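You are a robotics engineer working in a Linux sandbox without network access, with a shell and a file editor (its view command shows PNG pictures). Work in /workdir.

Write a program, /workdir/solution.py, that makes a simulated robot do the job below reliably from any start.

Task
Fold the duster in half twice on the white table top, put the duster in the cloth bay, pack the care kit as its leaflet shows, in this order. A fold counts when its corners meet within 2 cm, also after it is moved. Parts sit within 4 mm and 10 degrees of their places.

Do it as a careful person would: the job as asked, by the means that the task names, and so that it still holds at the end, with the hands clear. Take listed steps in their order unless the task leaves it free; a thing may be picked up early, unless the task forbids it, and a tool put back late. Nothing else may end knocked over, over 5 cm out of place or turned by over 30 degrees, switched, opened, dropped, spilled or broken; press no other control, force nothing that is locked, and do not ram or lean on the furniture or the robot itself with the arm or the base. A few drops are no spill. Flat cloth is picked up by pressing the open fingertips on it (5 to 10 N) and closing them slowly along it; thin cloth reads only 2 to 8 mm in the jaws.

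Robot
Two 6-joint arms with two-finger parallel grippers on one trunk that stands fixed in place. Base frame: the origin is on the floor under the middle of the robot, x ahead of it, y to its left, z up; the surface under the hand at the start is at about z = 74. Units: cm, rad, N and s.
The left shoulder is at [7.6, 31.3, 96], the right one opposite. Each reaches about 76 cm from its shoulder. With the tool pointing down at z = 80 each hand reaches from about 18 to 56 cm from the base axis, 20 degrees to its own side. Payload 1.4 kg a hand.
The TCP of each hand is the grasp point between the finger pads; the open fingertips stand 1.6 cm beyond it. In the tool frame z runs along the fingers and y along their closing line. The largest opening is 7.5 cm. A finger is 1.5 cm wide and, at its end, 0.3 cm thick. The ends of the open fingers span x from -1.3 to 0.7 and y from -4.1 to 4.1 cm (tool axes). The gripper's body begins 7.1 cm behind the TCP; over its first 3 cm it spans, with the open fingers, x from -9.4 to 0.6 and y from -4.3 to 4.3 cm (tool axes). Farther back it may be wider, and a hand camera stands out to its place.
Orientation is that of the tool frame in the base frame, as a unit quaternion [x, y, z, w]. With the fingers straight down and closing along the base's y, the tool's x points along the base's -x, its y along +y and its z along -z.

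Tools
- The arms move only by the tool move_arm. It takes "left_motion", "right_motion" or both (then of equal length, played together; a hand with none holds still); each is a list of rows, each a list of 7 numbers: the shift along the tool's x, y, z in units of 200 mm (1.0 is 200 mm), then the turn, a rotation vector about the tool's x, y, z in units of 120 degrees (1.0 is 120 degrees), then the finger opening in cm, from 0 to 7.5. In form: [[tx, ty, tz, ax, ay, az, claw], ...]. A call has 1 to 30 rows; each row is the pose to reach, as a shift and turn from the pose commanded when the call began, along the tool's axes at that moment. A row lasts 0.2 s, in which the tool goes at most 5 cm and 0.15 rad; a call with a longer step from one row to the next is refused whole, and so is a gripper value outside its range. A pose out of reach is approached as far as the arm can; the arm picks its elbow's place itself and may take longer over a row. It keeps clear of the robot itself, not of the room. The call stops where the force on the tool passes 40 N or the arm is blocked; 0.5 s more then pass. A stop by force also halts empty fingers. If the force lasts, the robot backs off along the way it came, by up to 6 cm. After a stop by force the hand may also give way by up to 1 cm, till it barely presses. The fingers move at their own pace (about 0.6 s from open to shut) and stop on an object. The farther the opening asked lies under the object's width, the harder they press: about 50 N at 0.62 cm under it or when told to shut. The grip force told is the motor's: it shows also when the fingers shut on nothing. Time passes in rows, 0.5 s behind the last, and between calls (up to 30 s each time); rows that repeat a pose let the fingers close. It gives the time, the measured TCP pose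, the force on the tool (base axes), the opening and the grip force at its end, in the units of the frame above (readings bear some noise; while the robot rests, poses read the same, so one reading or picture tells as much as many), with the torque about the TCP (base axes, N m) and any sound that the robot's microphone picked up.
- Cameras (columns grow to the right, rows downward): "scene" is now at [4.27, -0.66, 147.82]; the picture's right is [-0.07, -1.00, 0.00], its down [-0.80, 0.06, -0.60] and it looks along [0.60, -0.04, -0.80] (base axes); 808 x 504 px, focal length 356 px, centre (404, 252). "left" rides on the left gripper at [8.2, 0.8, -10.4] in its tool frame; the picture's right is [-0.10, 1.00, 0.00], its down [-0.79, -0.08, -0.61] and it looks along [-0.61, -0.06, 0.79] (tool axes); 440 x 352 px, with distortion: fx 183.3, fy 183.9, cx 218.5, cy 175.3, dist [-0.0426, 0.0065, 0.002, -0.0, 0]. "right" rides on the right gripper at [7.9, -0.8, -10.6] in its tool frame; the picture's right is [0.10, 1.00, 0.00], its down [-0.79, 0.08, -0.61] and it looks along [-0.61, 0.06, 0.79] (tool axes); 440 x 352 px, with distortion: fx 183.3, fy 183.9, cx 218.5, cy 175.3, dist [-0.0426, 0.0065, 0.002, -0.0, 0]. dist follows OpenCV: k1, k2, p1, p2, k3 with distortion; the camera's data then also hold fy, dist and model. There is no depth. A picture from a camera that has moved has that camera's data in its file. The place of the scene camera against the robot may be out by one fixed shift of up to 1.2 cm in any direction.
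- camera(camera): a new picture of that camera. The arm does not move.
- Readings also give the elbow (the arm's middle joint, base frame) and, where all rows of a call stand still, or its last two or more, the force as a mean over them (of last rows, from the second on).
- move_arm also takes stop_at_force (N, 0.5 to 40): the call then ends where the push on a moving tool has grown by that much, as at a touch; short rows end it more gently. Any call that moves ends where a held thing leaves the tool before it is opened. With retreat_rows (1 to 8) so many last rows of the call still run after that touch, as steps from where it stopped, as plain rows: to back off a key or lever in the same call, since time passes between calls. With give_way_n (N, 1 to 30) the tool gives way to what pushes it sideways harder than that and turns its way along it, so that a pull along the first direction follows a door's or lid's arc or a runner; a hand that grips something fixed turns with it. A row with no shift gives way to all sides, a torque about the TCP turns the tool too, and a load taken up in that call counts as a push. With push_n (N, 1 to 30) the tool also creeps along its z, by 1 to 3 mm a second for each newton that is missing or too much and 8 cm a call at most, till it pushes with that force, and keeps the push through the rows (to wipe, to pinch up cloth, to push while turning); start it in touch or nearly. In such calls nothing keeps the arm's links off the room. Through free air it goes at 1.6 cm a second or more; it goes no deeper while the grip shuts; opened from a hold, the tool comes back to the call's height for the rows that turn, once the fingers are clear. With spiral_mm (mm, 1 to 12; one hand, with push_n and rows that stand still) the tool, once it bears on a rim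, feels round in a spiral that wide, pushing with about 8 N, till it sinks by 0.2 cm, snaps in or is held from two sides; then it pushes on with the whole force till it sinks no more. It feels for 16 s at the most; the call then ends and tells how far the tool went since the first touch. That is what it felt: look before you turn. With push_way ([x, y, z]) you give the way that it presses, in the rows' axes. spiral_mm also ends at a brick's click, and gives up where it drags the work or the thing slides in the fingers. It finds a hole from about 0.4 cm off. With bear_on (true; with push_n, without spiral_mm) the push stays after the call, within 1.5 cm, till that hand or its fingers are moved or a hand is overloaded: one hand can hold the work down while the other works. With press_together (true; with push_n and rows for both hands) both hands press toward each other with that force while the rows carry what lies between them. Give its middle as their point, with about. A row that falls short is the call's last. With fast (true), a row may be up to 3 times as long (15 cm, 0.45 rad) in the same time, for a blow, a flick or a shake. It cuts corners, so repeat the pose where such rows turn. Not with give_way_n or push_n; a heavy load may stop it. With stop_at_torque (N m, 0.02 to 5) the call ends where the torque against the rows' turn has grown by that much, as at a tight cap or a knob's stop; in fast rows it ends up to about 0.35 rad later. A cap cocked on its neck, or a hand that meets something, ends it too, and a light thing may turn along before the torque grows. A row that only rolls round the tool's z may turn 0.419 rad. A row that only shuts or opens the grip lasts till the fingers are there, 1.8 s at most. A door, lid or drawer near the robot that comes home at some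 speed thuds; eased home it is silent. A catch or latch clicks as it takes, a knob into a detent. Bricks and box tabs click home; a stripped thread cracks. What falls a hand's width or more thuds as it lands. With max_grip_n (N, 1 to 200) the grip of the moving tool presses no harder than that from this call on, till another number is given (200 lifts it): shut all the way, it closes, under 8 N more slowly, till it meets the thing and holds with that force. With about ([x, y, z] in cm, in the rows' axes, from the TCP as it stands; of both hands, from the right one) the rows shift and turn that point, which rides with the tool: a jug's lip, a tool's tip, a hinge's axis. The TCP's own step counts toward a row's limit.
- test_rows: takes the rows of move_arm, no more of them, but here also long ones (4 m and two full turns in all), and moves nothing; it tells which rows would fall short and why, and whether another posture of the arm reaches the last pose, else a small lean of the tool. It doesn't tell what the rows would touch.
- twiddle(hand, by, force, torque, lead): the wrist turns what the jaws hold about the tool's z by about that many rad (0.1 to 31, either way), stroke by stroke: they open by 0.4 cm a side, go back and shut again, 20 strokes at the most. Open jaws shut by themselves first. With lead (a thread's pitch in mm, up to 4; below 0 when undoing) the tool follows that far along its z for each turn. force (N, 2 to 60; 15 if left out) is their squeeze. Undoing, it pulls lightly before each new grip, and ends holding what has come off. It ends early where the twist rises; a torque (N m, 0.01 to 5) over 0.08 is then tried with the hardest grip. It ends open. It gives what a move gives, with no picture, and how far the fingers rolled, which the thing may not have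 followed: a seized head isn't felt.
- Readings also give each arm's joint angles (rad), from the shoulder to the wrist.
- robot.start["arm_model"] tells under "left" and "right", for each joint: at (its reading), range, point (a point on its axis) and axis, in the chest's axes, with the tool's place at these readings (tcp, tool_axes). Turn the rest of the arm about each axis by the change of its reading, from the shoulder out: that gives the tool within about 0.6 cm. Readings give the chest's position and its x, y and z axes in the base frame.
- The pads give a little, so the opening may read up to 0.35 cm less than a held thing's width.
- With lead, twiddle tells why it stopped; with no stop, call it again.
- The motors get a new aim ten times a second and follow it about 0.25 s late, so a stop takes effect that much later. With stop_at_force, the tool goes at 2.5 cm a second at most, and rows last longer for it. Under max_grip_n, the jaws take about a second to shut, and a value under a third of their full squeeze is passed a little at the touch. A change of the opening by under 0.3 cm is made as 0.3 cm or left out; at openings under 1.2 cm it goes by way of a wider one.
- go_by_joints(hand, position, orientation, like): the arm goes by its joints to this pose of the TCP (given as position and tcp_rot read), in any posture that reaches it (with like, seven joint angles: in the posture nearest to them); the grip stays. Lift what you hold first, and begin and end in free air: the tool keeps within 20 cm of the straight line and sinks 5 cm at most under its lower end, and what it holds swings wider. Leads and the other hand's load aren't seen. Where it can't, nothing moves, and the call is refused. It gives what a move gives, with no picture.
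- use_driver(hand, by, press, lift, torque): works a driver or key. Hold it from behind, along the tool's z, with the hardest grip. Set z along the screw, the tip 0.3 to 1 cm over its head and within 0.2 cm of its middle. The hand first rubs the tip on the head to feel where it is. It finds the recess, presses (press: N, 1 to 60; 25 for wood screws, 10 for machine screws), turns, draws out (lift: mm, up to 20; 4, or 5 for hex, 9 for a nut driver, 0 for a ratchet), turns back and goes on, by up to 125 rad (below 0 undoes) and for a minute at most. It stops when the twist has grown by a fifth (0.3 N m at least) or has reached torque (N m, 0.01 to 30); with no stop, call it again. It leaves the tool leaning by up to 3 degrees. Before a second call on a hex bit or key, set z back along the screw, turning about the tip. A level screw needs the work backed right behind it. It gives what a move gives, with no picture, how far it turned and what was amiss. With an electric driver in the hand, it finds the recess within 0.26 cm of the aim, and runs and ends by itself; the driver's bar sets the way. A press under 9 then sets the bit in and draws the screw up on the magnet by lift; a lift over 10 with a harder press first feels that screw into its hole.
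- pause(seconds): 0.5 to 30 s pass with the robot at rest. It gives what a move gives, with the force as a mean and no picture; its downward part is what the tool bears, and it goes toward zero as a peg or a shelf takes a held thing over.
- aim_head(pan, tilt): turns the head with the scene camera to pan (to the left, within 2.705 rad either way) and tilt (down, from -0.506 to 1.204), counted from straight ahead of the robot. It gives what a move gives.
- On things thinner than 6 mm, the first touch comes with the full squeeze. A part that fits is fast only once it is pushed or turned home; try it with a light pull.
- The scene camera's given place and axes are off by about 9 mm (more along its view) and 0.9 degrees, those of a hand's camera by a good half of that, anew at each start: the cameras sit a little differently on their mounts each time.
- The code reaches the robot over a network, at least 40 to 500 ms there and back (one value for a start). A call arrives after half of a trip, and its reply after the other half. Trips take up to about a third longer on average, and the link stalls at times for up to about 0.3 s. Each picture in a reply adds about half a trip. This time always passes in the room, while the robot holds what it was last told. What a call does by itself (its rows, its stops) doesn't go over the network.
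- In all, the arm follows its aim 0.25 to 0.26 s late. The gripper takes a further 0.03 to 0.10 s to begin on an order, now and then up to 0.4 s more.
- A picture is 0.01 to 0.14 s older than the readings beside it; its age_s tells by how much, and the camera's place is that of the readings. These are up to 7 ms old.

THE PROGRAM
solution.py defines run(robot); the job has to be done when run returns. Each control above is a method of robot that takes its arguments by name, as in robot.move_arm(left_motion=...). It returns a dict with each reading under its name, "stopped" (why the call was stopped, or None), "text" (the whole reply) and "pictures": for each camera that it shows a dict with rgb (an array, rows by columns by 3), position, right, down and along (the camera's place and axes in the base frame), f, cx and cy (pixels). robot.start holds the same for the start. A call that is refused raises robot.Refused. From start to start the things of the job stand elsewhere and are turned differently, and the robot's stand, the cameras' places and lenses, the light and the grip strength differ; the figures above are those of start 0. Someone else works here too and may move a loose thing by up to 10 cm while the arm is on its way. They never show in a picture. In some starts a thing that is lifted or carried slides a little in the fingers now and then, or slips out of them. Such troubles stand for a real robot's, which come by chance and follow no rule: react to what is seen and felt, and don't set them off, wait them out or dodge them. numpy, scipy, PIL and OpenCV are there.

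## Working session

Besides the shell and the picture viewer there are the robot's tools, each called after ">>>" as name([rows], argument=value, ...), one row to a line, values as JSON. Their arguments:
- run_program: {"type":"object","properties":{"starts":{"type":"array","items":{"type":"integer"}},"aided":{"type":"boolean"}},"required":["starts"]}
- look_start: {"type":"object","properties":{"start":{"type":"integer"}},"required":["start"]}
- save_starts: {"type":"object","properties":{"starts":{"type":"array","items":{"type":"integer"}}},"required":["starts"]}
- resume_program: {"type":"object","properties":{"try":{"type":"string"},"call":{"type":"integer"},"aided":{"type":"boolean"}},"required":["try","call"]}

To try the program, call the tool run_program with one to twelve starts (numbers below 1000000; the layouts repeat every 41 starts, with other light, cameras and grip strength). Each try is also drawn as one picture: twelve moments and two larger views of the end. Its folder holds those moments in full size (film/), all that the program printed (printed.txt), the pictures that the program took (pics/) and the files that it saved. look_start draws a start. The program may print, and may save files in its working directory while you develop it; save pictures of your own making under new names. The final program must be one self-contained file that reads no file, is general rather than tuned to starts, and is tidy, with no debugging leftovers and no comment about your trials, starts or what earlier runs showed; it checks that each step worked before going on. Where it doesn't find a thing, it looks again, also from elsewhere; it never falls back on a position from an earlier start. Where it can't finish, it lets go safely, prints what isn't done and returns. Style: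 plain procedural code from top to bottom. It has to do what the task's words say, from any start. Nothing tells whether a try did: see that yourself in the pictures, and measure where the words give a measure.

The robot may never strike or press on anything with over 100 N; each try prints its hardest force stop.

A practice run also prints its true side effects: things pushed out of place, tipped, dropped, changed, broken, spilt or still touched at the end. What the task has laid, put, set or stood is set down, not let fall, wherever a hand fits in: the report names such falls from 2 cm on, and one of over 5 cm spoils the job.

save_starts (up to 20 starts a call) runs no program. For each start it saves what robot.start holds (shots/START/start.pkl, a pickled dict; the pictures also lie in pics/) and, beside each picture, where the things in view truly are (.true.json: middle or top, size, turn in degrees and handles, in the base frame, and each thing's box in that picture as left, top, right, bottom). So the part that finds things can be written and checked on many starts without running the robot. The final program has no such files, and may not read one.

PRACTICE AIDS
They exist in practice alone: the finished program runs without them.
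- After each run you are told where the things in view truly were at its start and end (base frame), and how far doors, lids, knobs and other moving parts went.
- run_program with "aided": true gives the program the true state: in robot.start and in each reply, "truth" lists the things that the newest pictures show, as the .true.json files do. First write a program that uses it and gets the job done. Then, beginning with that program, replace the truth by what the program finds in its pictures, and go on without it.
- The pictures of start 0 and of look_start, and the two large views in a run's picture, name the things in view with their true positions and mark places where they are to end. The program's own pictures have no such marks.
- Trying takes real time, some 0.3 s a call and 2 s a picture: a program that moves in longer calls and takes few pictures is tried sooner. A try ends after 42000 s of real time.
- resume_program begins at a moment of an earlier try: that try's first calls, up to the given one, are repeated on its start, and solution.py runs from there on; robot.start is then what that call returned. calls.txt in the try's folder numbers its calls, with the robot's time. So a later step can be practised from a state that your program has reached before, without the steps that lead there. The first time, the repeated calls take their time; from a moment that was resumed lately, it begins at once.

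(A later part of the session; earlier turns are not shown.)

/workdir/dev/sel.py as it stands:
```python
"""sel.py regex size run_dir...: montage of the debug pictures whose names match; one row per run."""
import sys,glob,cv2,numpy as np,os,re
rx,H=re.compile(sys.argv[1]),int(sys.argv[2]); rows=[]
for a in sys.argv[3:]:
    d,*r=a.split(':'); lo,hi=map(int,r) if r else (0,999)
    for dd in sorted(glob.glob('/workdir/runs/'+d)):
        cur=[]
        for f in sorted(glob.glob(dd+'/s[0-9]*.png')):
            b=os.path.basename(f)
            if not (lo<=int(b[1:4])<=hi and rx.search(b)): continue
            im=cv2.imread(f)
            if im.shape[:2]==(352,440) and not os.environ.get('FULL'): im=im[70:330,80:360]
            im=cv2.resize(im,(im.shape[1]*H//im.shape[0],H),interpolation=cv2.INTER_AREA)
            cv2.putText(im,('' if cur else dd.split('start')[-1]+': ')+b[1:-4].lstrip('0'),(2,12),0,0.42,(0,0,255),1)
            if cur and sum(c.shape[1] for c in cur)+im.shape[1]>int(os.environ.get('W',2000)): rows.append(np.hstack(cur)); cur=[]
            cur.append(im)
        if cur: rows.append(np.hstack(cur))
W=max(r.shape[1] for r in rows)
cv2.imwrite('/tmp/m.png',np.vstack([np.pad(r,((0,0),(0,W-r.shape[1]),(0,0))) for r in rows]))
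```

View /tmp/m.png

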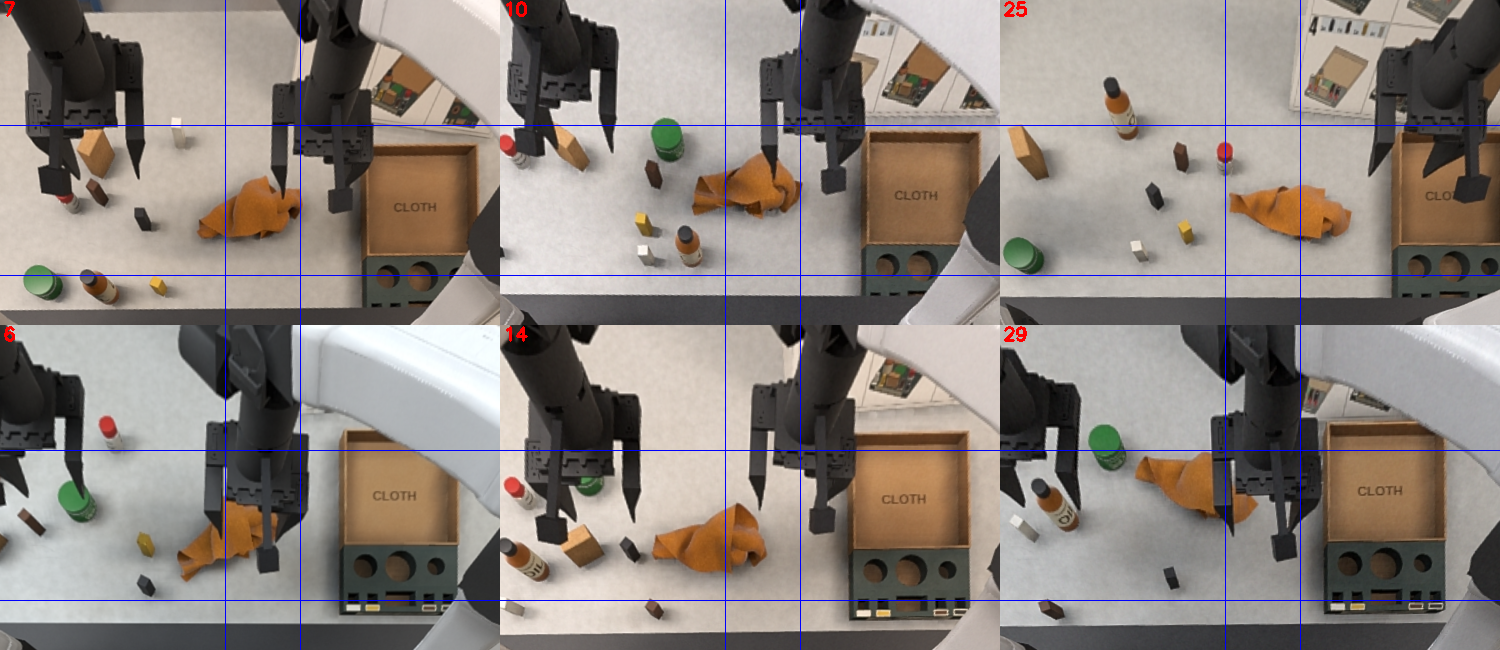

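```bash
cd /workdir/runs; for s in 2 5 9 11; do grep -A32 UNFOLD 163_start$s/log.txt | grep -E "pinch|taut|HANG|top .* loop" | head -6 | cut -c1-260; echo; done; cd ../dev; python3 sel.py 'Tloop|hang' 260 '163_start5:51:56' '163_start9:64:69' '163_start11:54:59'
```

```text
 847.5    pinch left [41.23 10.52] open 5.2 down [-0.08  0.08  0.07] got [-0.27 -0.03  0.12] gap 0.27 (0, [0.7, 2.1, -1.8])
 847.5    pinch right [ 39.69 -14.47] open 5.2 down [-0.14 -0.12 -0.02] got [ 0.01 -0.11 -0.02] gap 0.34 (1, [-0.6, -0.6, -1.5])
 850.6 taut at 24.0 0.27 0.34
 850.6 HANG before 2 below [ 1.8  1.9  1.2 -3.4] [27.7, 2.3, 26.0, 6.1, 28.5, 25.3]
 851.5 HANG after 2 below [ 1.6  1.4  0.8 -3.5] [27.4, 2.1, 25.7, 6.0, 28.3, 24.9]

 584.1    pinch left [41.91 11.11] open 5.2 down [-0.08  0.    0.12] got [ 0.07 -0.07  0.17] gap 0.27 (3, [0.1, 1.2, 0.8])
 584.1    pinch right [ 41.61 -13.31] open 5.2 down [-0.04 -0.06  0.15] got [-0.42 -0.05  0.16] gap 0.35 (0, [0.9, -2.0, 1.0])
 587.6 taut at 23.9 0.27 0.35
 587.6 HANG before 2 below [-1.2  1.5 -0.1 -0.9] [2.8, 28.4, 1.3, 27.3, 28.3, 27.4]
 588.9 HANG after 2 below [-1.7  1.  -0.  -0.8] [2.8, 28.2, 1.3, 27.1, 28.1, 27.2]
 608.5 top 56 loop ([[55.2, -15.8, 75.2], [56.3, -15.4, 74.4], [53.7, 13.1, 74.1], [56.1, 11.6, 74.5]], 0.41, 77.0) area 291 [1.4, 28.6, 2.9, 27.4, 29.0, 27.0]

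 745.4    pinch left [42.58 11.68] open 5.2 down [0.17 0.02 0.32] got [-0.3   0.02  0.34] gap 0.23 (3, [1.2, 0.4, -0.4])
 745.4    pinch right [ 41.75 -12.36] open 5.2 down [-0.08 -0.08  0.26] got [0.16 0.12 0.28] gap 0.2 (1, [0.1, 1.2, 0.2])
 748.8 taut at 23.7 0.23 0.2
 748.8 HANG before 2 below [-2.8 -0.  18.4  0.2] [24.7, 21.9, 24.3, 3.8, 28.0, 22.9]
 750.1 HANG after 2 below [-2.8 -0.4 18.6  0.2] [24.5, 21.9, 24.5, 3.8, 28.2, 22.8]
 769.1 top 69 loop ([[55.8, 12.1, 76.3], [54.4, -12.7, 74.9], [50.1, -1.0, 74.1], [55.6, 9.9, 75.1]], 0.37, 77.5) area 282 [24.9, 12.5, 12.2, 2.5, 14.5, 22.6]

 648.6    pinch left [38.71 11.99] open 5.2 down [-0.13  0.05  0.05] got [ 0.29 -0.26  0.13] gap 0.24 (3, [-0.1, 0.8, 0.8])
 648.6    pinch right [ 39.48 -12.3 ] open 5.2 down [-0.14 -0.13 -0.01] got [ 0.28  0.08 -0.01] gap 0.27 (0, [0.2, -1.0, 0.7])
 652.2 taut at 23.9 0.24 0.27
 652.2 HANG before 2 below [-0.5  0.9 -0.  -0.8] [2.3, 28.2, 2.2, 26.1, 27.5, 27.0]
 653.5 HANG after 2 below [-0.4  1.3 -0.1 -0.9] [2.4, 27.4, 2.2, 25.4, 26.8, 26.2]
 682.5 top 59 loop ([[55.5, -13.3, 79.1], [58.5, -14.6, 75.4], [56.7, 12.7, 74.1], [53.3, 12.6, 75.0]], 0.42, 79.1) area 335 [4.9, 27.4, 3.5, 26.3, 26.5, 27.7]
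```

View /tmp/m.png

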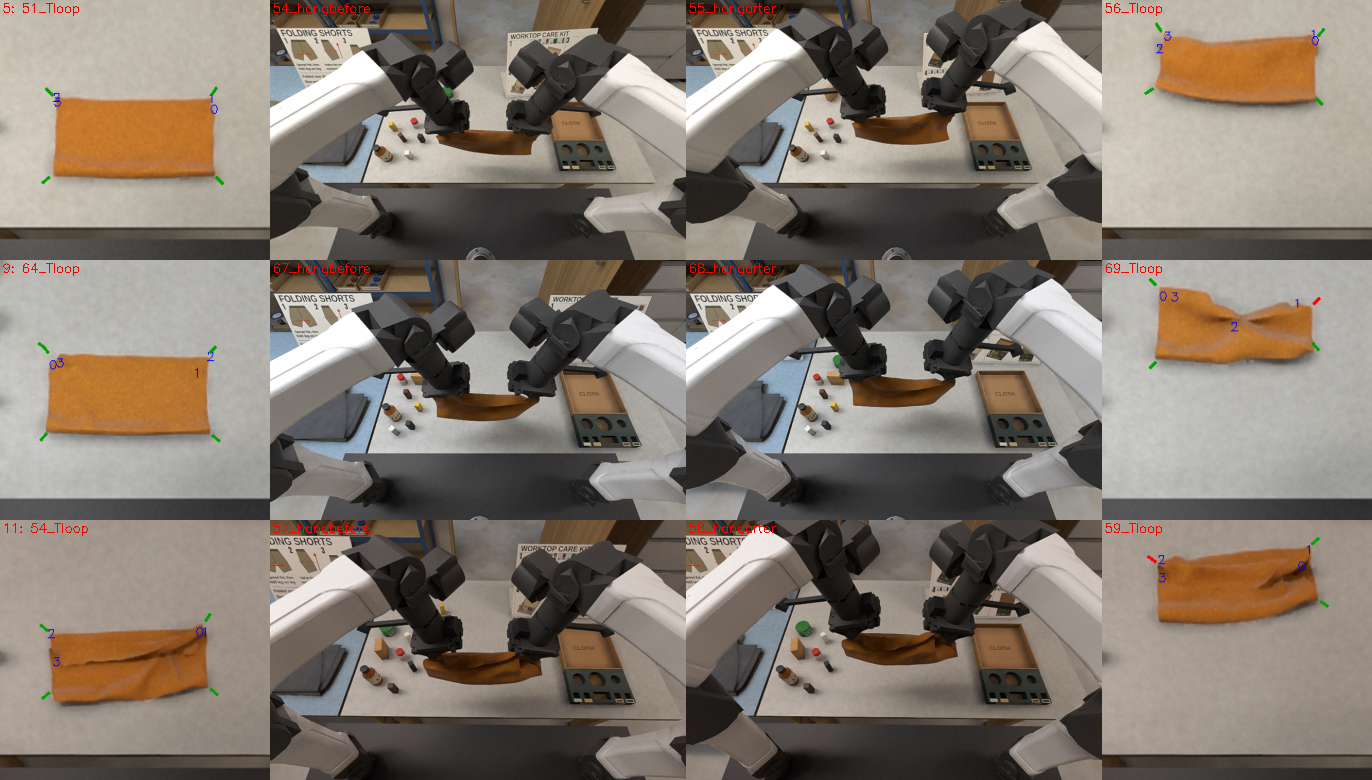

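```bash
cd /workdir/dev; cp e_cloth.py e_cloth_v14b.py; cat ed.py; sed -n 330,668p d_parts.py
```

```text
def sub(f,a,b,n=1):
    s=open('/workdir/dev/'+f).read(); assert s.count(a)>=1,(f,a); open('/workdir/dev/'+f,'w').write(s.replace(a,b) if n==0 else s.replace(a,b,n))
def func(f,name,new):
    """replaces the top-level function name by new text"""
    import re
    s=open('/workdir/dev/'+f).read(); i=s.index('def '+name+'(')
    m=re.search(r'\n\n\n(?=\S)',s[i:]); j=i+m.start() if m else len(s)
    open('/workdir/dev/'+f,'w').write(s[:i]+new.strip('\n')+s[j:] if new.strip() else s[:i]+s[j+3:])
        score = support(shape, views, p[None], R, shaded=True)[0] - 0.12 * norm(p - held[0]) - 0.6 * abs(swing)
        best = max(best, (float(score), (p, R)), key=lambda pair: pair[0])
    print("in hand", "%.2f" % best[0], held[0], best[1][0] - held[0], np.degrees(rotvec(best[1][1] @ held[1].T)))  # DEV
    return best[1]


def carry(plan, held, goal):
    """Carries the part till it is at the pose goal. Tells whether it is still in the hand."""
    hand, name = plan["hand"], plan["name"]
    S["parts"].pop(name, None)
    load = placed(PARTS[name]["edges"][0][::4], held)
    for _ in range(2):
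        if go_over(hand, chain(goal, inverse(held)), load) and holds(plan):
            return True
        if not holds(plan):
            break
    S["lost at"] = S["pose"][hand][0]
    return False


def stand(plan, held):
    """Carries the part to its goal on the table and sets it down."""
    hand, name, goal = plan["hand"], plan["name"], plan["goal"]
    if not carry(plan, held, raised(goal, 2.0)):
        return False
    held = in_hand(plan, look(hand), held)
    travel({hand: [chain(raised(goal, height), inverse(held)) for height in (1.0, 0.4, 0.0, -0.3)]}, step=1.0)
    st(hand, "stood")  # DEV
    S["parts"][name] = (at(chain(S["pose"][hand], held)[0], goal[0][2]), goal[1])
    let_go_of(plan)
    return True


def shift_part(hand, name, wanted, allowed):
    """Stands the part elsewhere, first moving a part that is in the way. Tells whether there was a way to try."""
    pitches = (-45, -30, -15, 0, 10, 20, 30, 40, 48, 53, 57, 58.5, 63)
    goals = standing_places(name, hand, wanted, allowed)
    plan = plan_move(hand, name, goals, pitches)
    loose = [other for other in S["parts"] if other != name and other not in S["packed"]]
    unhindered = plan or plan_move(hand, name, goals, pitches, loose)
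    if plan is None and unhindered:
        cloud, spot = placed(hand_points(OPEN), tool_on(unhindered["start"], unhindered["grasp"])), S["parts"][name][0]
        for other in sorted(loose, key=lambda other: distances(cloud, obstacles()[other]).min())[:3]:
            goals = standing_places(other, hand, S["table"] + [-15, 48], lambda spots: (
                np.linalg.norm(spots[:, None] - cloud[::8, :2], axis=2).min(1) > 8) & (spots[:, 1] > spot[1]))
            plan = plan or plan_move(hand, other, goals, pitches)
    if plan is None:
        return False
    if hand == "left" and S["aim"]["right"][0][1] > -25 or hand == "right" and S["aim"]["left"][0][1] < 45:
        park(other_hand(hand))
    print("shift", hand, plan["name"], "pitch %.0f cost %.2f" % (np.degrees(plan["pitch"]), plan["cost"]), plan["start"][0], plan["goal"][0])  # DEV
    held = take(plan)
    if held is None or not stand(plan, held):
        put_back(plan, held) if held is not None and holds(plan) else locate(plan["name"])
    return True


# ---------------------------------------------------------------- packing

POCKET_PITCHES = (0, 5, 10, 15, 20, -8, -15)
LAST_BIT = 1.05


def pocket_pose(name):
    x, y = ROUND_POCKETS[name][:2] if name in ROUND_POCKETS else (FRONT_ROW_X, S["stick pockets"].get(name, 0.0))
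    seat = np.array([x, y, FLOOR_Z + PARTS[name]["size"][2] / 2])
    return chain(S["caddy"], (seat, rot([0, 0, math.pi / 2])))


def pocket_goals(name):
    """The part's poses in its pocket; for want of room it may be let go to slide down the last bit by itself."""
    return [(0.5 * short, raised(pose, short)) for pose in variants(name, pocket_pose(name))
            for short in ((0.0, LAST_BIT) if name in STICKS else (0.0,))]


def pockets_in_reach(shift):
    """Whether, with the caddy shifted so, the right hand could set each part in next to the earlier ones."""
    actual = {key: S[key] for key in ("caddy", "parts")}
    S.update(caddy=(S["caddy"][0] + at(shift, 0), S["caddy"][1]), parts={})
    for name in PARTS:
        grasps = (grasp_of(name, pitch, crosswise) for pitch in np.radians(POCKET_PITCHES)
                  for crosswise in ((0, 1) if name == "cork" else (0,)))
        if not any(easiest("right", pocket_goals(name), grasp, width + 0.8, obstacles()) for grasp, width in grasps):
            print("pocket out of reach", name, shift)  # DEV
            break
        S["parts"][name] = pocket_pose(name)
    all_in = len(S["parts"]) == len(PARTS)
    S.update(actual)
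    return all_in


def locate_caddy():
    """Finds the caddy anew; the packed parts have gone along with it."""
    park("right")
    views = [look("scene")]
    score, pose = find_caddy(views)
    if score < SEEN or norm(pose[0] - S["caddy"][0]) > 0.5:
        spot = (S["caddy"] if score < SEEN else pose)[0]
        score, pose = find_caddy(views + overviews(spot, "right"))
        if score < SEEN:
            raise Failed("the caddy is not to be found")
        S["caddy"] = pose
        S["parts"].update({name: pocket_pose(name) for name in S["packed"]})
    print("caddy", score, pose[0], np.degrees(rotvec(pose[1])[2]), S["truth"].get("care kit caddy", {}).get("centre"))  # DEV


def push_caddy(wall, towards, yaw, pitch, distance):
    """Pushes on a point of the caddy's wall with both open fingertips; wall, towards and yaw are in its frame."""
    R, way = S["caddy"][1] @ tool(yaw, pitch), S["caddy"][1] @ at(heading(towards), 0)
    fingers = finger_points(OPEN, 1)[:16] @ R.T
    touch = placed(at(wall, 1.4), S["caddy"]) - way * (fingers @ way).max() - UP * fingers[:, 2].min()
    S["grip"]["right"] = OPEN
    if go_over("right", (touch - 1.2 * way + UP * 4, R)):
        straight("right", touch - 1.2 * way, step=1.5)
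        straight("right", touch + way * distance, step=0.6)
        behind = float((S["aim"]["right"][0] - S["pose"]["right"][0]) @ way)
        straight("right", touch + way * (distance + min(behind + 0.2, 2.2)), step=0.4, rest=1)
        st("right", "pushed")  # DEV
        straight("right", S["pose"]["right"][0] - 1.3 * way, step=1.0)
    locate_caddy()


def slide_caddy_sideways(y):
    for _ in range(3):
        by = y - S["caddy"][0][1]
        if abs(by) > 1.2:
            side = math.copysign(1, by)
            push_caddy((0, -side * CADDY_HALF[1]), side * math.pi / 2, -math.pi / 2, 0.0 if by > 0 else 0.6, abs(by))


def bring_pockets_in_reach():
    """Where the front pockets lie too close to the robot, pushes the empty caddy a little way off."""
    shifts = [(0, 0), (1.5, 0), (3, 0)] + [(3, -aside) for aside in (2.5, 5, 7.5, 10, 12.5)]
    ahead, aside = next((shift for shift in shifts if pockets_in_reach(np.array(shift) - [0.7, 0])), shifts[-1])
    print("shift caddy", ahead, aside)  # DEV
    slide_caddy_sideways(S["caddy"][0][1] + aside)
    if ahead:
        push_caddy((BAY_X + BAY_HALF, 0), 0.0, 0.0, 0.6, ahead)


def read_labels(views):
    """Which stick belongs in which pocket, from the colours of the labels in front of the pockets."""
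    spots = placed(np.array([[LABEL_X, y, FOAM_Z] for y in STICK_POCKETS_Y]), S["caddy"])
    votes = np.zeros((4, 4))
    for view in views:
        pixels = project(view, spots)
        votes += [sample(likeness(view, stick), pixels) * sample(view["free"], pixels, 0) for stick in STICKS]
    print("labels", votes)  # DEV
    return {STICKS[i]: STICK_POCKETS_Y[j] for i, j in zip(*linear_sum_assignment(-votes))}


def leaving_out(view, clouds):
    """The same picture without what these clouds of points cover."""
    covered = np.zeros_like(view["free"])
    for points in clouds:
        ahead = points[(points - view["pose"][0]) @ view["pose"][1][:, 2] > 1.0]
        if len(ahead):
            cv2.fillPoly(covered, [cv2.convexHull(np.int32(project(view, ahead) + 0.5))], 1)
    return dict(view, free=view["free"] * (1 - cv2.dilate(covered, np.ones((7, 7), np.uint8))))


def above_foam(name):
    return upper_part(PARTS[name], FOAM_Z - FLOOR_Z - PARTS[name]["size"][2] / 2 - 0.1)


def packed_clouds():
    return [placed(above_foam(name)["edges"][0], S["parts"][name]) for name in S["packed"]]


def unhidden(view, point):
    """The same picture without the packed parts that stand nearer to the camera than this point."""
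    eye = view["pose"][0][:2]
    return leaving_out(view, [cloud for cloud in packed_clouds() if norm(cloud.mean(0)[:2] - eye) < norm(point[:2] - eye) - 1])


def caddy_from(view):
    """The caddy's pose as this close picture shows it, or None if it is no longer there."""
    pose = fit_pose(CADDY, [view], S["caddy"], [0.5, 0.5, 0.2, 0.004, 0.004, 0.015], (7, 4, 2, 1.5))
    score = support(CADDY, [view], pose[0][None], pose[1], shaded=True)[0]
    print("caddy_from %.2f" % score)  # DEV
    return pose if score > 0.2 else None


def height_in_pocket(name, view):
    """How far above its seat the picture shows the part in its pocket, or None if it is not there."""
    view = unhidden(view, pocket_pose(name)[0])
    p, R = chain(caddy_from(leaving_out(view, packed_clouds())) or S["caddy"], chain(inverse(S["caddy"]), pocket_pose(name)))
    heights = np.arange(-0.3, 3.0, 0.15)
    scores = np.max([support(above_foam(name), [view], p + [x, y, 0] + heights[:, None] * UP, R, shaded=True)
                     for x, y in grid((-0.1, -0.1), (0.1, 0.1), 0.1)], 0) - 0.05 * np.maximum(heights - 0.3, 0)
    print("in pocket", name, "%.2f at %.2f" % (scores.max(), heights[scores.argmax()]), "low %.2f" % scores[:6].max())  # DEV
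    keep(view, name + "_in", shapes=[(above_foam(name), (p + heights[scores.argmax()] * UP, R))])  # DEV
    return heights[scores.argmax()] if scores.max() > 0.15 else None


# The way of a part's lowest corner into the pocket's corner: two shifts, the height over the foam, the share of tilt.
ENTRY = [(-0.25, -0.25, 0.7, 1), (-0.25, -0.25, 0.3, 1), (-0.25, -0.25, 0.0, 1), (-0.25, -0.25, -0.3, 1), (-0.25, -0.25, -0.5, 1),
         (0.0, -0.25, -0.55, 1), (0.3, -0.25, -0.55, 1), (0.6, -0.2, -0.55, 1), (0.45, 0.1, -0.6, 1),
         (0.35, 0.4, -0.6, 1), (0.3, 0.65, -0.65, 1), (0.3, 0.45, -0.8, 0.9), (0.3, 0.3, -1.0, 0.7),
         (0.2, 0.2, -1.2, 0.45), (0.1, 0.1, -1.4, 0.2), (0, 0, -1.6, 0), (0, 0, -1.6, 0)]


def entry_way(name, goal, lean):
    """The part's poses on the way into the pocket: tilted towards lean, its low corner is guided by the walls."""
    size = PARTS[name]["size"]
    corner = at(lean * size[:2] * (0.35 if PARTS[name]["round"] else 0.5), -size[2] / 2)
    tilt = np.cross(UP, at(lean * np.maximum(0.28 / size[:2], 0.05), 0))
    return [chain(goal, (corner + at(lean * [a, b], FOAM_Z - FLOOR_Z + height) - rot(tilt * share) @ corner,
                         rot(tilt * share))) for a, b, height, share in ENTRY]


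def leans_for(plan, held, goal):
    """The sides towards which the hand has room to tilt the part, the best first."""
    hand, things, ranked = plan["hand"], obstacles((plan["name"],)), []
    for lean in np.array([(1, 1), (-1, -1), (1, -1), (-1, 1)]):
        way = [chain(pose, inverse(held)) for pose in entry_way(plan["name"], goal, lean)[::3]]
        room = min(clearance(placed(hand_points(plan["width"]), pose), things) for pose in way)
        if room > 0.2 and min(margin(hand, *pose) for pose in way) > 0.02 and accepted({hand: way[1:4]}):
            ranked.append((-min(room, 1.0), len(ranked), lean))
    print("leans", ranked)  # DEV
    return [lean for _, _, lean in sorted(ranked)] or [np.zeros(2)]


def line_up(plan, held, seat, lean):
    """Brings the part to the start of its way in by the hand's camera. Gives the tool's way and the part's hold."""
    hand, name = plan["hand"], plan["name"]
    held = in_hand(plan, look(hand), held)
    for _ in range(4):
        view = look(hand)
        caddy = caddy_from(leaving_out(view, packed_clouds() + [placed(PARTS[name]["edges"][0], chain(view["tool"], held))]))
        if caddy is None:
            return None, held
        way = [chain(pose, inverse(held)) for pose in entry_way(name, chain(caddy, seat), lean)]
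        off = np.append(way[0][0] - view["tool"][0], rotvec(way[0][1] @ view["tool"][1].T))
        keep(view, name + "_servo", shapes=[(CADDY, caddy), (PARTS[name], chain(view["tool"], held))], k=2)  # DEV
        T = S["truth"]  # DEV
        if TN[name] in T and "care kit caddy" in T:  # DEV
            print("servo", name, off[:3], np.degrees(off[3:]), "caddy", caddy[0] - S["caddy"][0], "err", np.array(T[TN[name]]["centre"]) - T["care kit caddy"]["centre"] + [0, 0, 1.7] - chain(view["tool"], held)[0] + caddy[0], T["care kit caddy"]["centre"])  # DEV
        if norm(off[:3] * [1, 1, 0.5]) < 0.18 and norm(off[3:]) < 0.025:
            break
        straight(hand, *nudged(S["aim"][hand], off))
    return way, held


def insert(plan, held):
    """Carries the part over its pocket and sets it in. Tells whether it is in; if not, it may still be held."""
    hand, name, depth = plan["hand"], plan["name"], FOAM_Z - FLOOR_Z
    goal = (pocket_pose(name)[0], plan["goal"][1])
    seat, rest = chain(inverse(S["caddy"]), goal), LAST_BIT - (plan["goal"][0] - goal[0])[2]
    if not carry(plan, held, raised(goal, depth + 1.6)):
        return False
    for lean in (leans_for(plan, held, goal) * 6)[:6]:
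        way, held = line_up(plan, held, seat, lean)
        if way is None:
            break
        lag = 0.5 * (S["aim"][hand][0] - S["pose"][hand][0])
        play(rows_through([{hand: (p + lag, R, 0.0)} for p, R in way[1:]]))
        above = S["pose"][hand][0][2] - way[-1][0][2]
        st(hand, "entered %s %.2f" % (lean, above))  # DEV
        if holds(plan) and above < 0.7:
            if rest > 0.5:
                straight(hand, *raised(S["aim"][hand], -rest - 0.45), step=0.5, rest=1)
                st(hand, "home %.2f" % (S["pose"][hand][0][2] - way[-1][0][2] + rest))  # DEV
            let_go_of(plan, 0.9)
            return True
        if not holds(plan):
            S["lost at"] = S["pose"][hand][0]
            break
        straight(hand, *raised(way[-1], 3.2))
    return False


def put_back(plan, held):
    """Stands a part that could not be brought to its goal on free table."""
    hand, name = plan["hand"], plan["name"]
    goals = standing_places(name, hand, S["pose"][hand][0][:2], lambda spots: spots[:, 1] > S["caddy"][0][1])
    choice = easiest(hand, goals, plan["grasp"], plan["width"] + 0.8, obstacles((name,)))
    if choice is None or not stand(dict(plan, goal=choice[1]), held):
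        if holds(plan):
            raise Failed(f"there is no way to set the part '{name}' down")
        locate(name)


def handy(spots):
    """Which of these spots the right hand reaches with its fingers straight down."""
    return (np.linalg.norm(spots - BASE["right"][:2], axis=1) < 46) & (spots[:, 1] > S["caddy"][0][1])


def pack(name):
    """Gets the part into its pocket; the left hand first passes it over where the right one cannot reach it."""
    relay = np.array([max(30.0, S["table"][0] - 27), -8.0])
    for _ in range(10):
        park("left")
        if S["aim"]["right"][0][1] > S["caddy"][0][1] + 12:
            park("right")
        check_parts()
        plan = plan_move("right", name, pocket_goals(name), POCKET_PITCHES)
        if plan is None:
            hands = ("left", "right") if S["parts"][name][0][1] > 3 else ("right", "left")
            if not any(shift_part(hand, name, relay - [0, 8 * (hand == "right")], handy) for hand in hands):
                locate(name)
            continue
        print("insert", name, "pitch %.0f cost %.2f" % (np.degrees(plan["pitch"]), plan["cost"]), plan["start"][0], np.degrees(angle_of(-chain(plan["goal"], plan["grasp"])[1][:, 0])).round(), plan["goal"][0][2] - pocket_pose(name)[0][2])  # DEV
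        held = take(plan)
        if held is not None and insert(plan, held):
            height = height_in_pocket(name, look("right"))
            if height is None:
                heights = [height_in_pocket(name, view) for view in overviews(pocket_pose(name)[0], "right")]
                height = min((height for height in heights if height is not None), default=None)
            S["parts"][name] = raised(pocket_pose(name), height or 0.0)
            if height is not None and height < 0.7:
                S["parts"][name] = pocket_pose(name)
                S["packed"].append(name)
                return
            if height is None:
                locate(name)
        elif held is not None and holds(plan):
            put_back(plan, held)
            locate_caddy()
        else:
            locate(name)
    raise Failed(f"the part '{name}' is not in its pocket")


def survey_things(views):
    """Finds the caddy, the table and the parts in the survey's pictures."""
    views = [studied(view) for view in views]
    score, S["caddy"] = find_caddy([view for view in views if view["name"] != "left"])
    if score < SEEN:
        raise Failed("the caddy is not to be found")
    S.update(table=find_table(views[0]), parts={}, packed=[], shown={}, duster=None)
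    S["stick pockets"] = read_labels([view for view in views if view["name"] == "right"])
    print("caddy", score, S["caddy"][0], "table", S["table"], S["stick pockets"])  # DEV
    for name in PARTS:
        score, pose = search_part(name, [view for view in views if view["name"] != "right"], stands=True)
        if score > SEEN:
            S["parts"][name] = pose
        if score < 0.45:
            locate(name)
```

```bash
cd /workdir/dev; grep -n "def begin" -A22 b_cal.py; grep -n "def studied" -A45 c_see.py; cat mock.py t13.py | head -90
```

```text
149:def begin(robot):
150-    S.clear()
151-    S.update(robot=robot, read={}, pose={}, sent={}, aim={}, grip={hand: OPEN for hand in SIDE},
152-             fix={hand: arm_fix(hand, np.zeros(15), np.zeros(2)) for hand in SIDE})
153-    S["own gripper"] = {}
154-    note(robot.start)
155-    resync("left", "right")
116:def studied(cam):
117-    """Adds to a picture what the searches need: what the robot itself hides, its colours and its edges."""
118-    rgb = cam["rgb"]
119-    pixels = np.dstack(np.meshgrid(np.arange(1.5, rgb.shape[1], 4), np.arange(1.5, rgb.shape[0], 4)))
120-    on_plate = np.zeros(pixels.shape[:2], bool)
121-    for level in PLATE[2] + np.array([0.2, -4.0, -8.0]):
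122-        x, y, _ = np.moveaxis(on_plane(cam, pixels, level), -1, 0)
123-        on_plate |= (x < PLATE[0] + 1.2) & (np.abs(y) < PLATE[1]) & (cam["pose"][0][2] > level)
124-    hidden = cv2.resize(np.uint8(on_plate), rgb.shape[1::-1])
125-    if cam["name"] in SIDE:
126-        mounted = dict(cam, pose=S["fix"][cam["name"]]["mount"])
127-        below = int(project(mounted, [0.7, 0, -5.5])[1])
128-        hidden[below:] |= S["own gripper"][cam["name"]][below:]
129-        for side in (1, -1):
130-            cv2.fillPoly(hidden, [cv2.convexHull(np.int32(project(mounted, finger_points(cam["gap"], side)) + 0.5))], 1)
131-        hidden = cv2.dilate(hidden, np.ones((7, 7), np.uint8))
132-    table = np.stack(np.meshgrid(np.arange(20.0, 75, 1.5), np.arange(-65.0, 45, 1.5), TABLE_Z), -1).reshape(-1, 3)
133-    seen = sample(rgb * (1 - hidden[..., None]), project(cam, table), 0).astype(float)
134-    seen = seen[(seen.min(1) > 0.68 * seen.max(1)) & (seen.min(1) > 0.6 * np.percentile(seen.min(1), 99))]
135-    logs = np.log((rgb + 6.0) / ((np.median(seen, 0) if len(seen) > 8 else np.full(3, 165.0)) + 6)).astype(np.float32)
136-    root = np.sqrt(rgb.astype(np.float32) + 4)
137-    soft = cv2.GaussianBlur(root, (0, 0), 0.9)
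138-    across, down = cv2.Sobel(soft, -1, 1, 0, scale=1 / 8), cv2.Sobel(soft, -1, 0, 1, scale=1 / 8)
139-    return dict(cam, free=1 - hidden, root=root, likeness={},
140-                tones=np.dstack([logs[..., 0] - logs[..., 1], logs[..., 1] - logs[..., 2], logs.mean(2)]),
141-                slopes=np.dstack([(across ** 2).sum(2), (across * down).sum(2), (down ** 2).sum(2)]))
142-
143-
144-def look(name):
145-    return studied(picture(name))
146-
147-
148-def likeness(view, colour):
149-    """For each pixel, from 0 to 1, how well it has this colour."""
150-    if colour not in view["likeness"]:
151-        centre, tolerance = np.float32(COLOURS[colour]).reshape(2, 3)
152-        view["likeness"][colour] = np.exp(-0.5 * (((view["tones"] - centre) / tolerance) ** 2).sum(2))
153-    return view["likeness"][colour]
154-
155-
156-def edges_seen(shape, view, places, R):
157-    """For the shape at each of the places: its edge points, their pixels and normals, and which of them show."""
158-    points, directions, normals, others, crease = shape["edges"]
159-    points = places[:, None] + points @ R.T
160-    to_camera = view["pose"][0] - points
161-    first, second = ((to_camera * (n @ R.T)).sum(-1) > 0 for n in (normals, others))
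"""Ideal arms without cloth, to run code paths offline. usage: from mock import *; M=load(run,tag)"""
import os,pickle,glob,importlib.util,numpy as np,math,sys
from scipy.spatial.transform import Rotation
def load(run,tag):
    os.makedirs('/tmp/mock',exist_ok=True); os.chdir('/tmp/mock')
    spec=importlib.util.spec_from_file_location('sol','/workdir/solution.py'); M=importlib.util.module_from_spec(spec); spec.loader.exec_module(M)
    import builtins; M.print=builtins.print
    S=M.S; S.update(pickle.load(open(f'/workdir/runs/{run}/state_{tag}.pkl','rb')))
    class Robot:
        class Refused(Exception): pass
        def __init__(s): s.pose=dict(S['sent']); s.gap={h:7.5 for h in M.SIDE}; s.t=0; s.low=9
        def reply(s,text=''):
            r={'time':s.t,'stopped':None,'text':text}
            for h,(p,R) in s.pose.items():
                r.update({h+'_position':p,h+'_tcp_rot':Rotation.from_matrix(R).as_quat(),h+'_finger_gap':max(s.gap[h],0.2),h+'_ft_force':[0,0,7.],h+'_wrist_torque':[0,0,0.],h+'_gripper_force':0})
            return r
        def move_arm(s,**k):
            for h in M.SIDE:
                rows=k.get(h+'_motion')
                if not rows: continue
                assert len(rows)<=30
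                p0=s.pose[h]; last=p0
                for i,r in enumerate(rows):
                    p=M.chain(p0,(np.array(r[:3])*20,M.rot(np.array(r[3:6])*math.radians(120))))
                    assert M.norm(p[0]-last[0])<=(15 if k.get('fast') else 5) and M.norm(M.rotvec(last[1].T@p[1]))<=0.15,(h,i,M.norm(p[0]-last[0]),M.norm(M.rotvec(last[1].T@p[1])))
                    q=M.joints_for(h,*p); m=np.minimum(q-M.LOW,M.HIGH-q)
                    if m.min()<0: print('LIMIT',h,p[0].round(1),m.round(2),[f.name for f in __import__('traceback').extract_stack()][-6:-2])
                    last=p
                s.pose[h]=last; s.gap[h]=rows[-1][6]; n=len(rows)
            s.t+=0.2*n+0.8
            return s.reply()
        def test_rows(s,**k): return s.reply()
        def pause(s,seconds): return s.reply()
    S['robot']=Robot(); M.note(S['robot'].reply())
    V={h:pickle.load(open(glob.glob(f'/workdir/runs/081_start19/v*_one{h}.pkl')[0],'rb'))['view'] for h in M.SIDE}
    def picture(name):
        if name=='scene': return dict(V['left'],name='scene')
        return dict(V[name],pose=M.chain(S['pose'][name],S['fix'][name]['mount']),tool=S['pose'][name],gap=M.gap(name))
    M.picture=picture
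    M.corner_in=lambda view,corner,reach,z=0:dict(corner,blunt=False)
    return M
def outline_of(M,middle,angle,length,width):
    c=np.array([[1,1],[-1,1],[-1,-1],[1,-1],[1,1]])*[length/2,width/2]@M.rot([0,0,angle])[:2,:2].T+middle
    return np.vstack([np.linspace(a,b,round(M.norm(b-a)/0.25),endpoint=False) for a,b in zip(c,c[1:])])
from mock import *
M=load('128_start14','half'); S=M.S; M.print=lambda *a:None
M.turn_strip(outline_of(M,np.array([36,0.5]),1.57,29,14.5)); M.withdraw()
M.second_fold(outline_of(M,S['zone']+[21,1],0,29,14.5)); print(S['robot'].t)
print(M.rectangle_of(outline_of(M,np.array([36,0.5]),1.57,29,14.5)))
```

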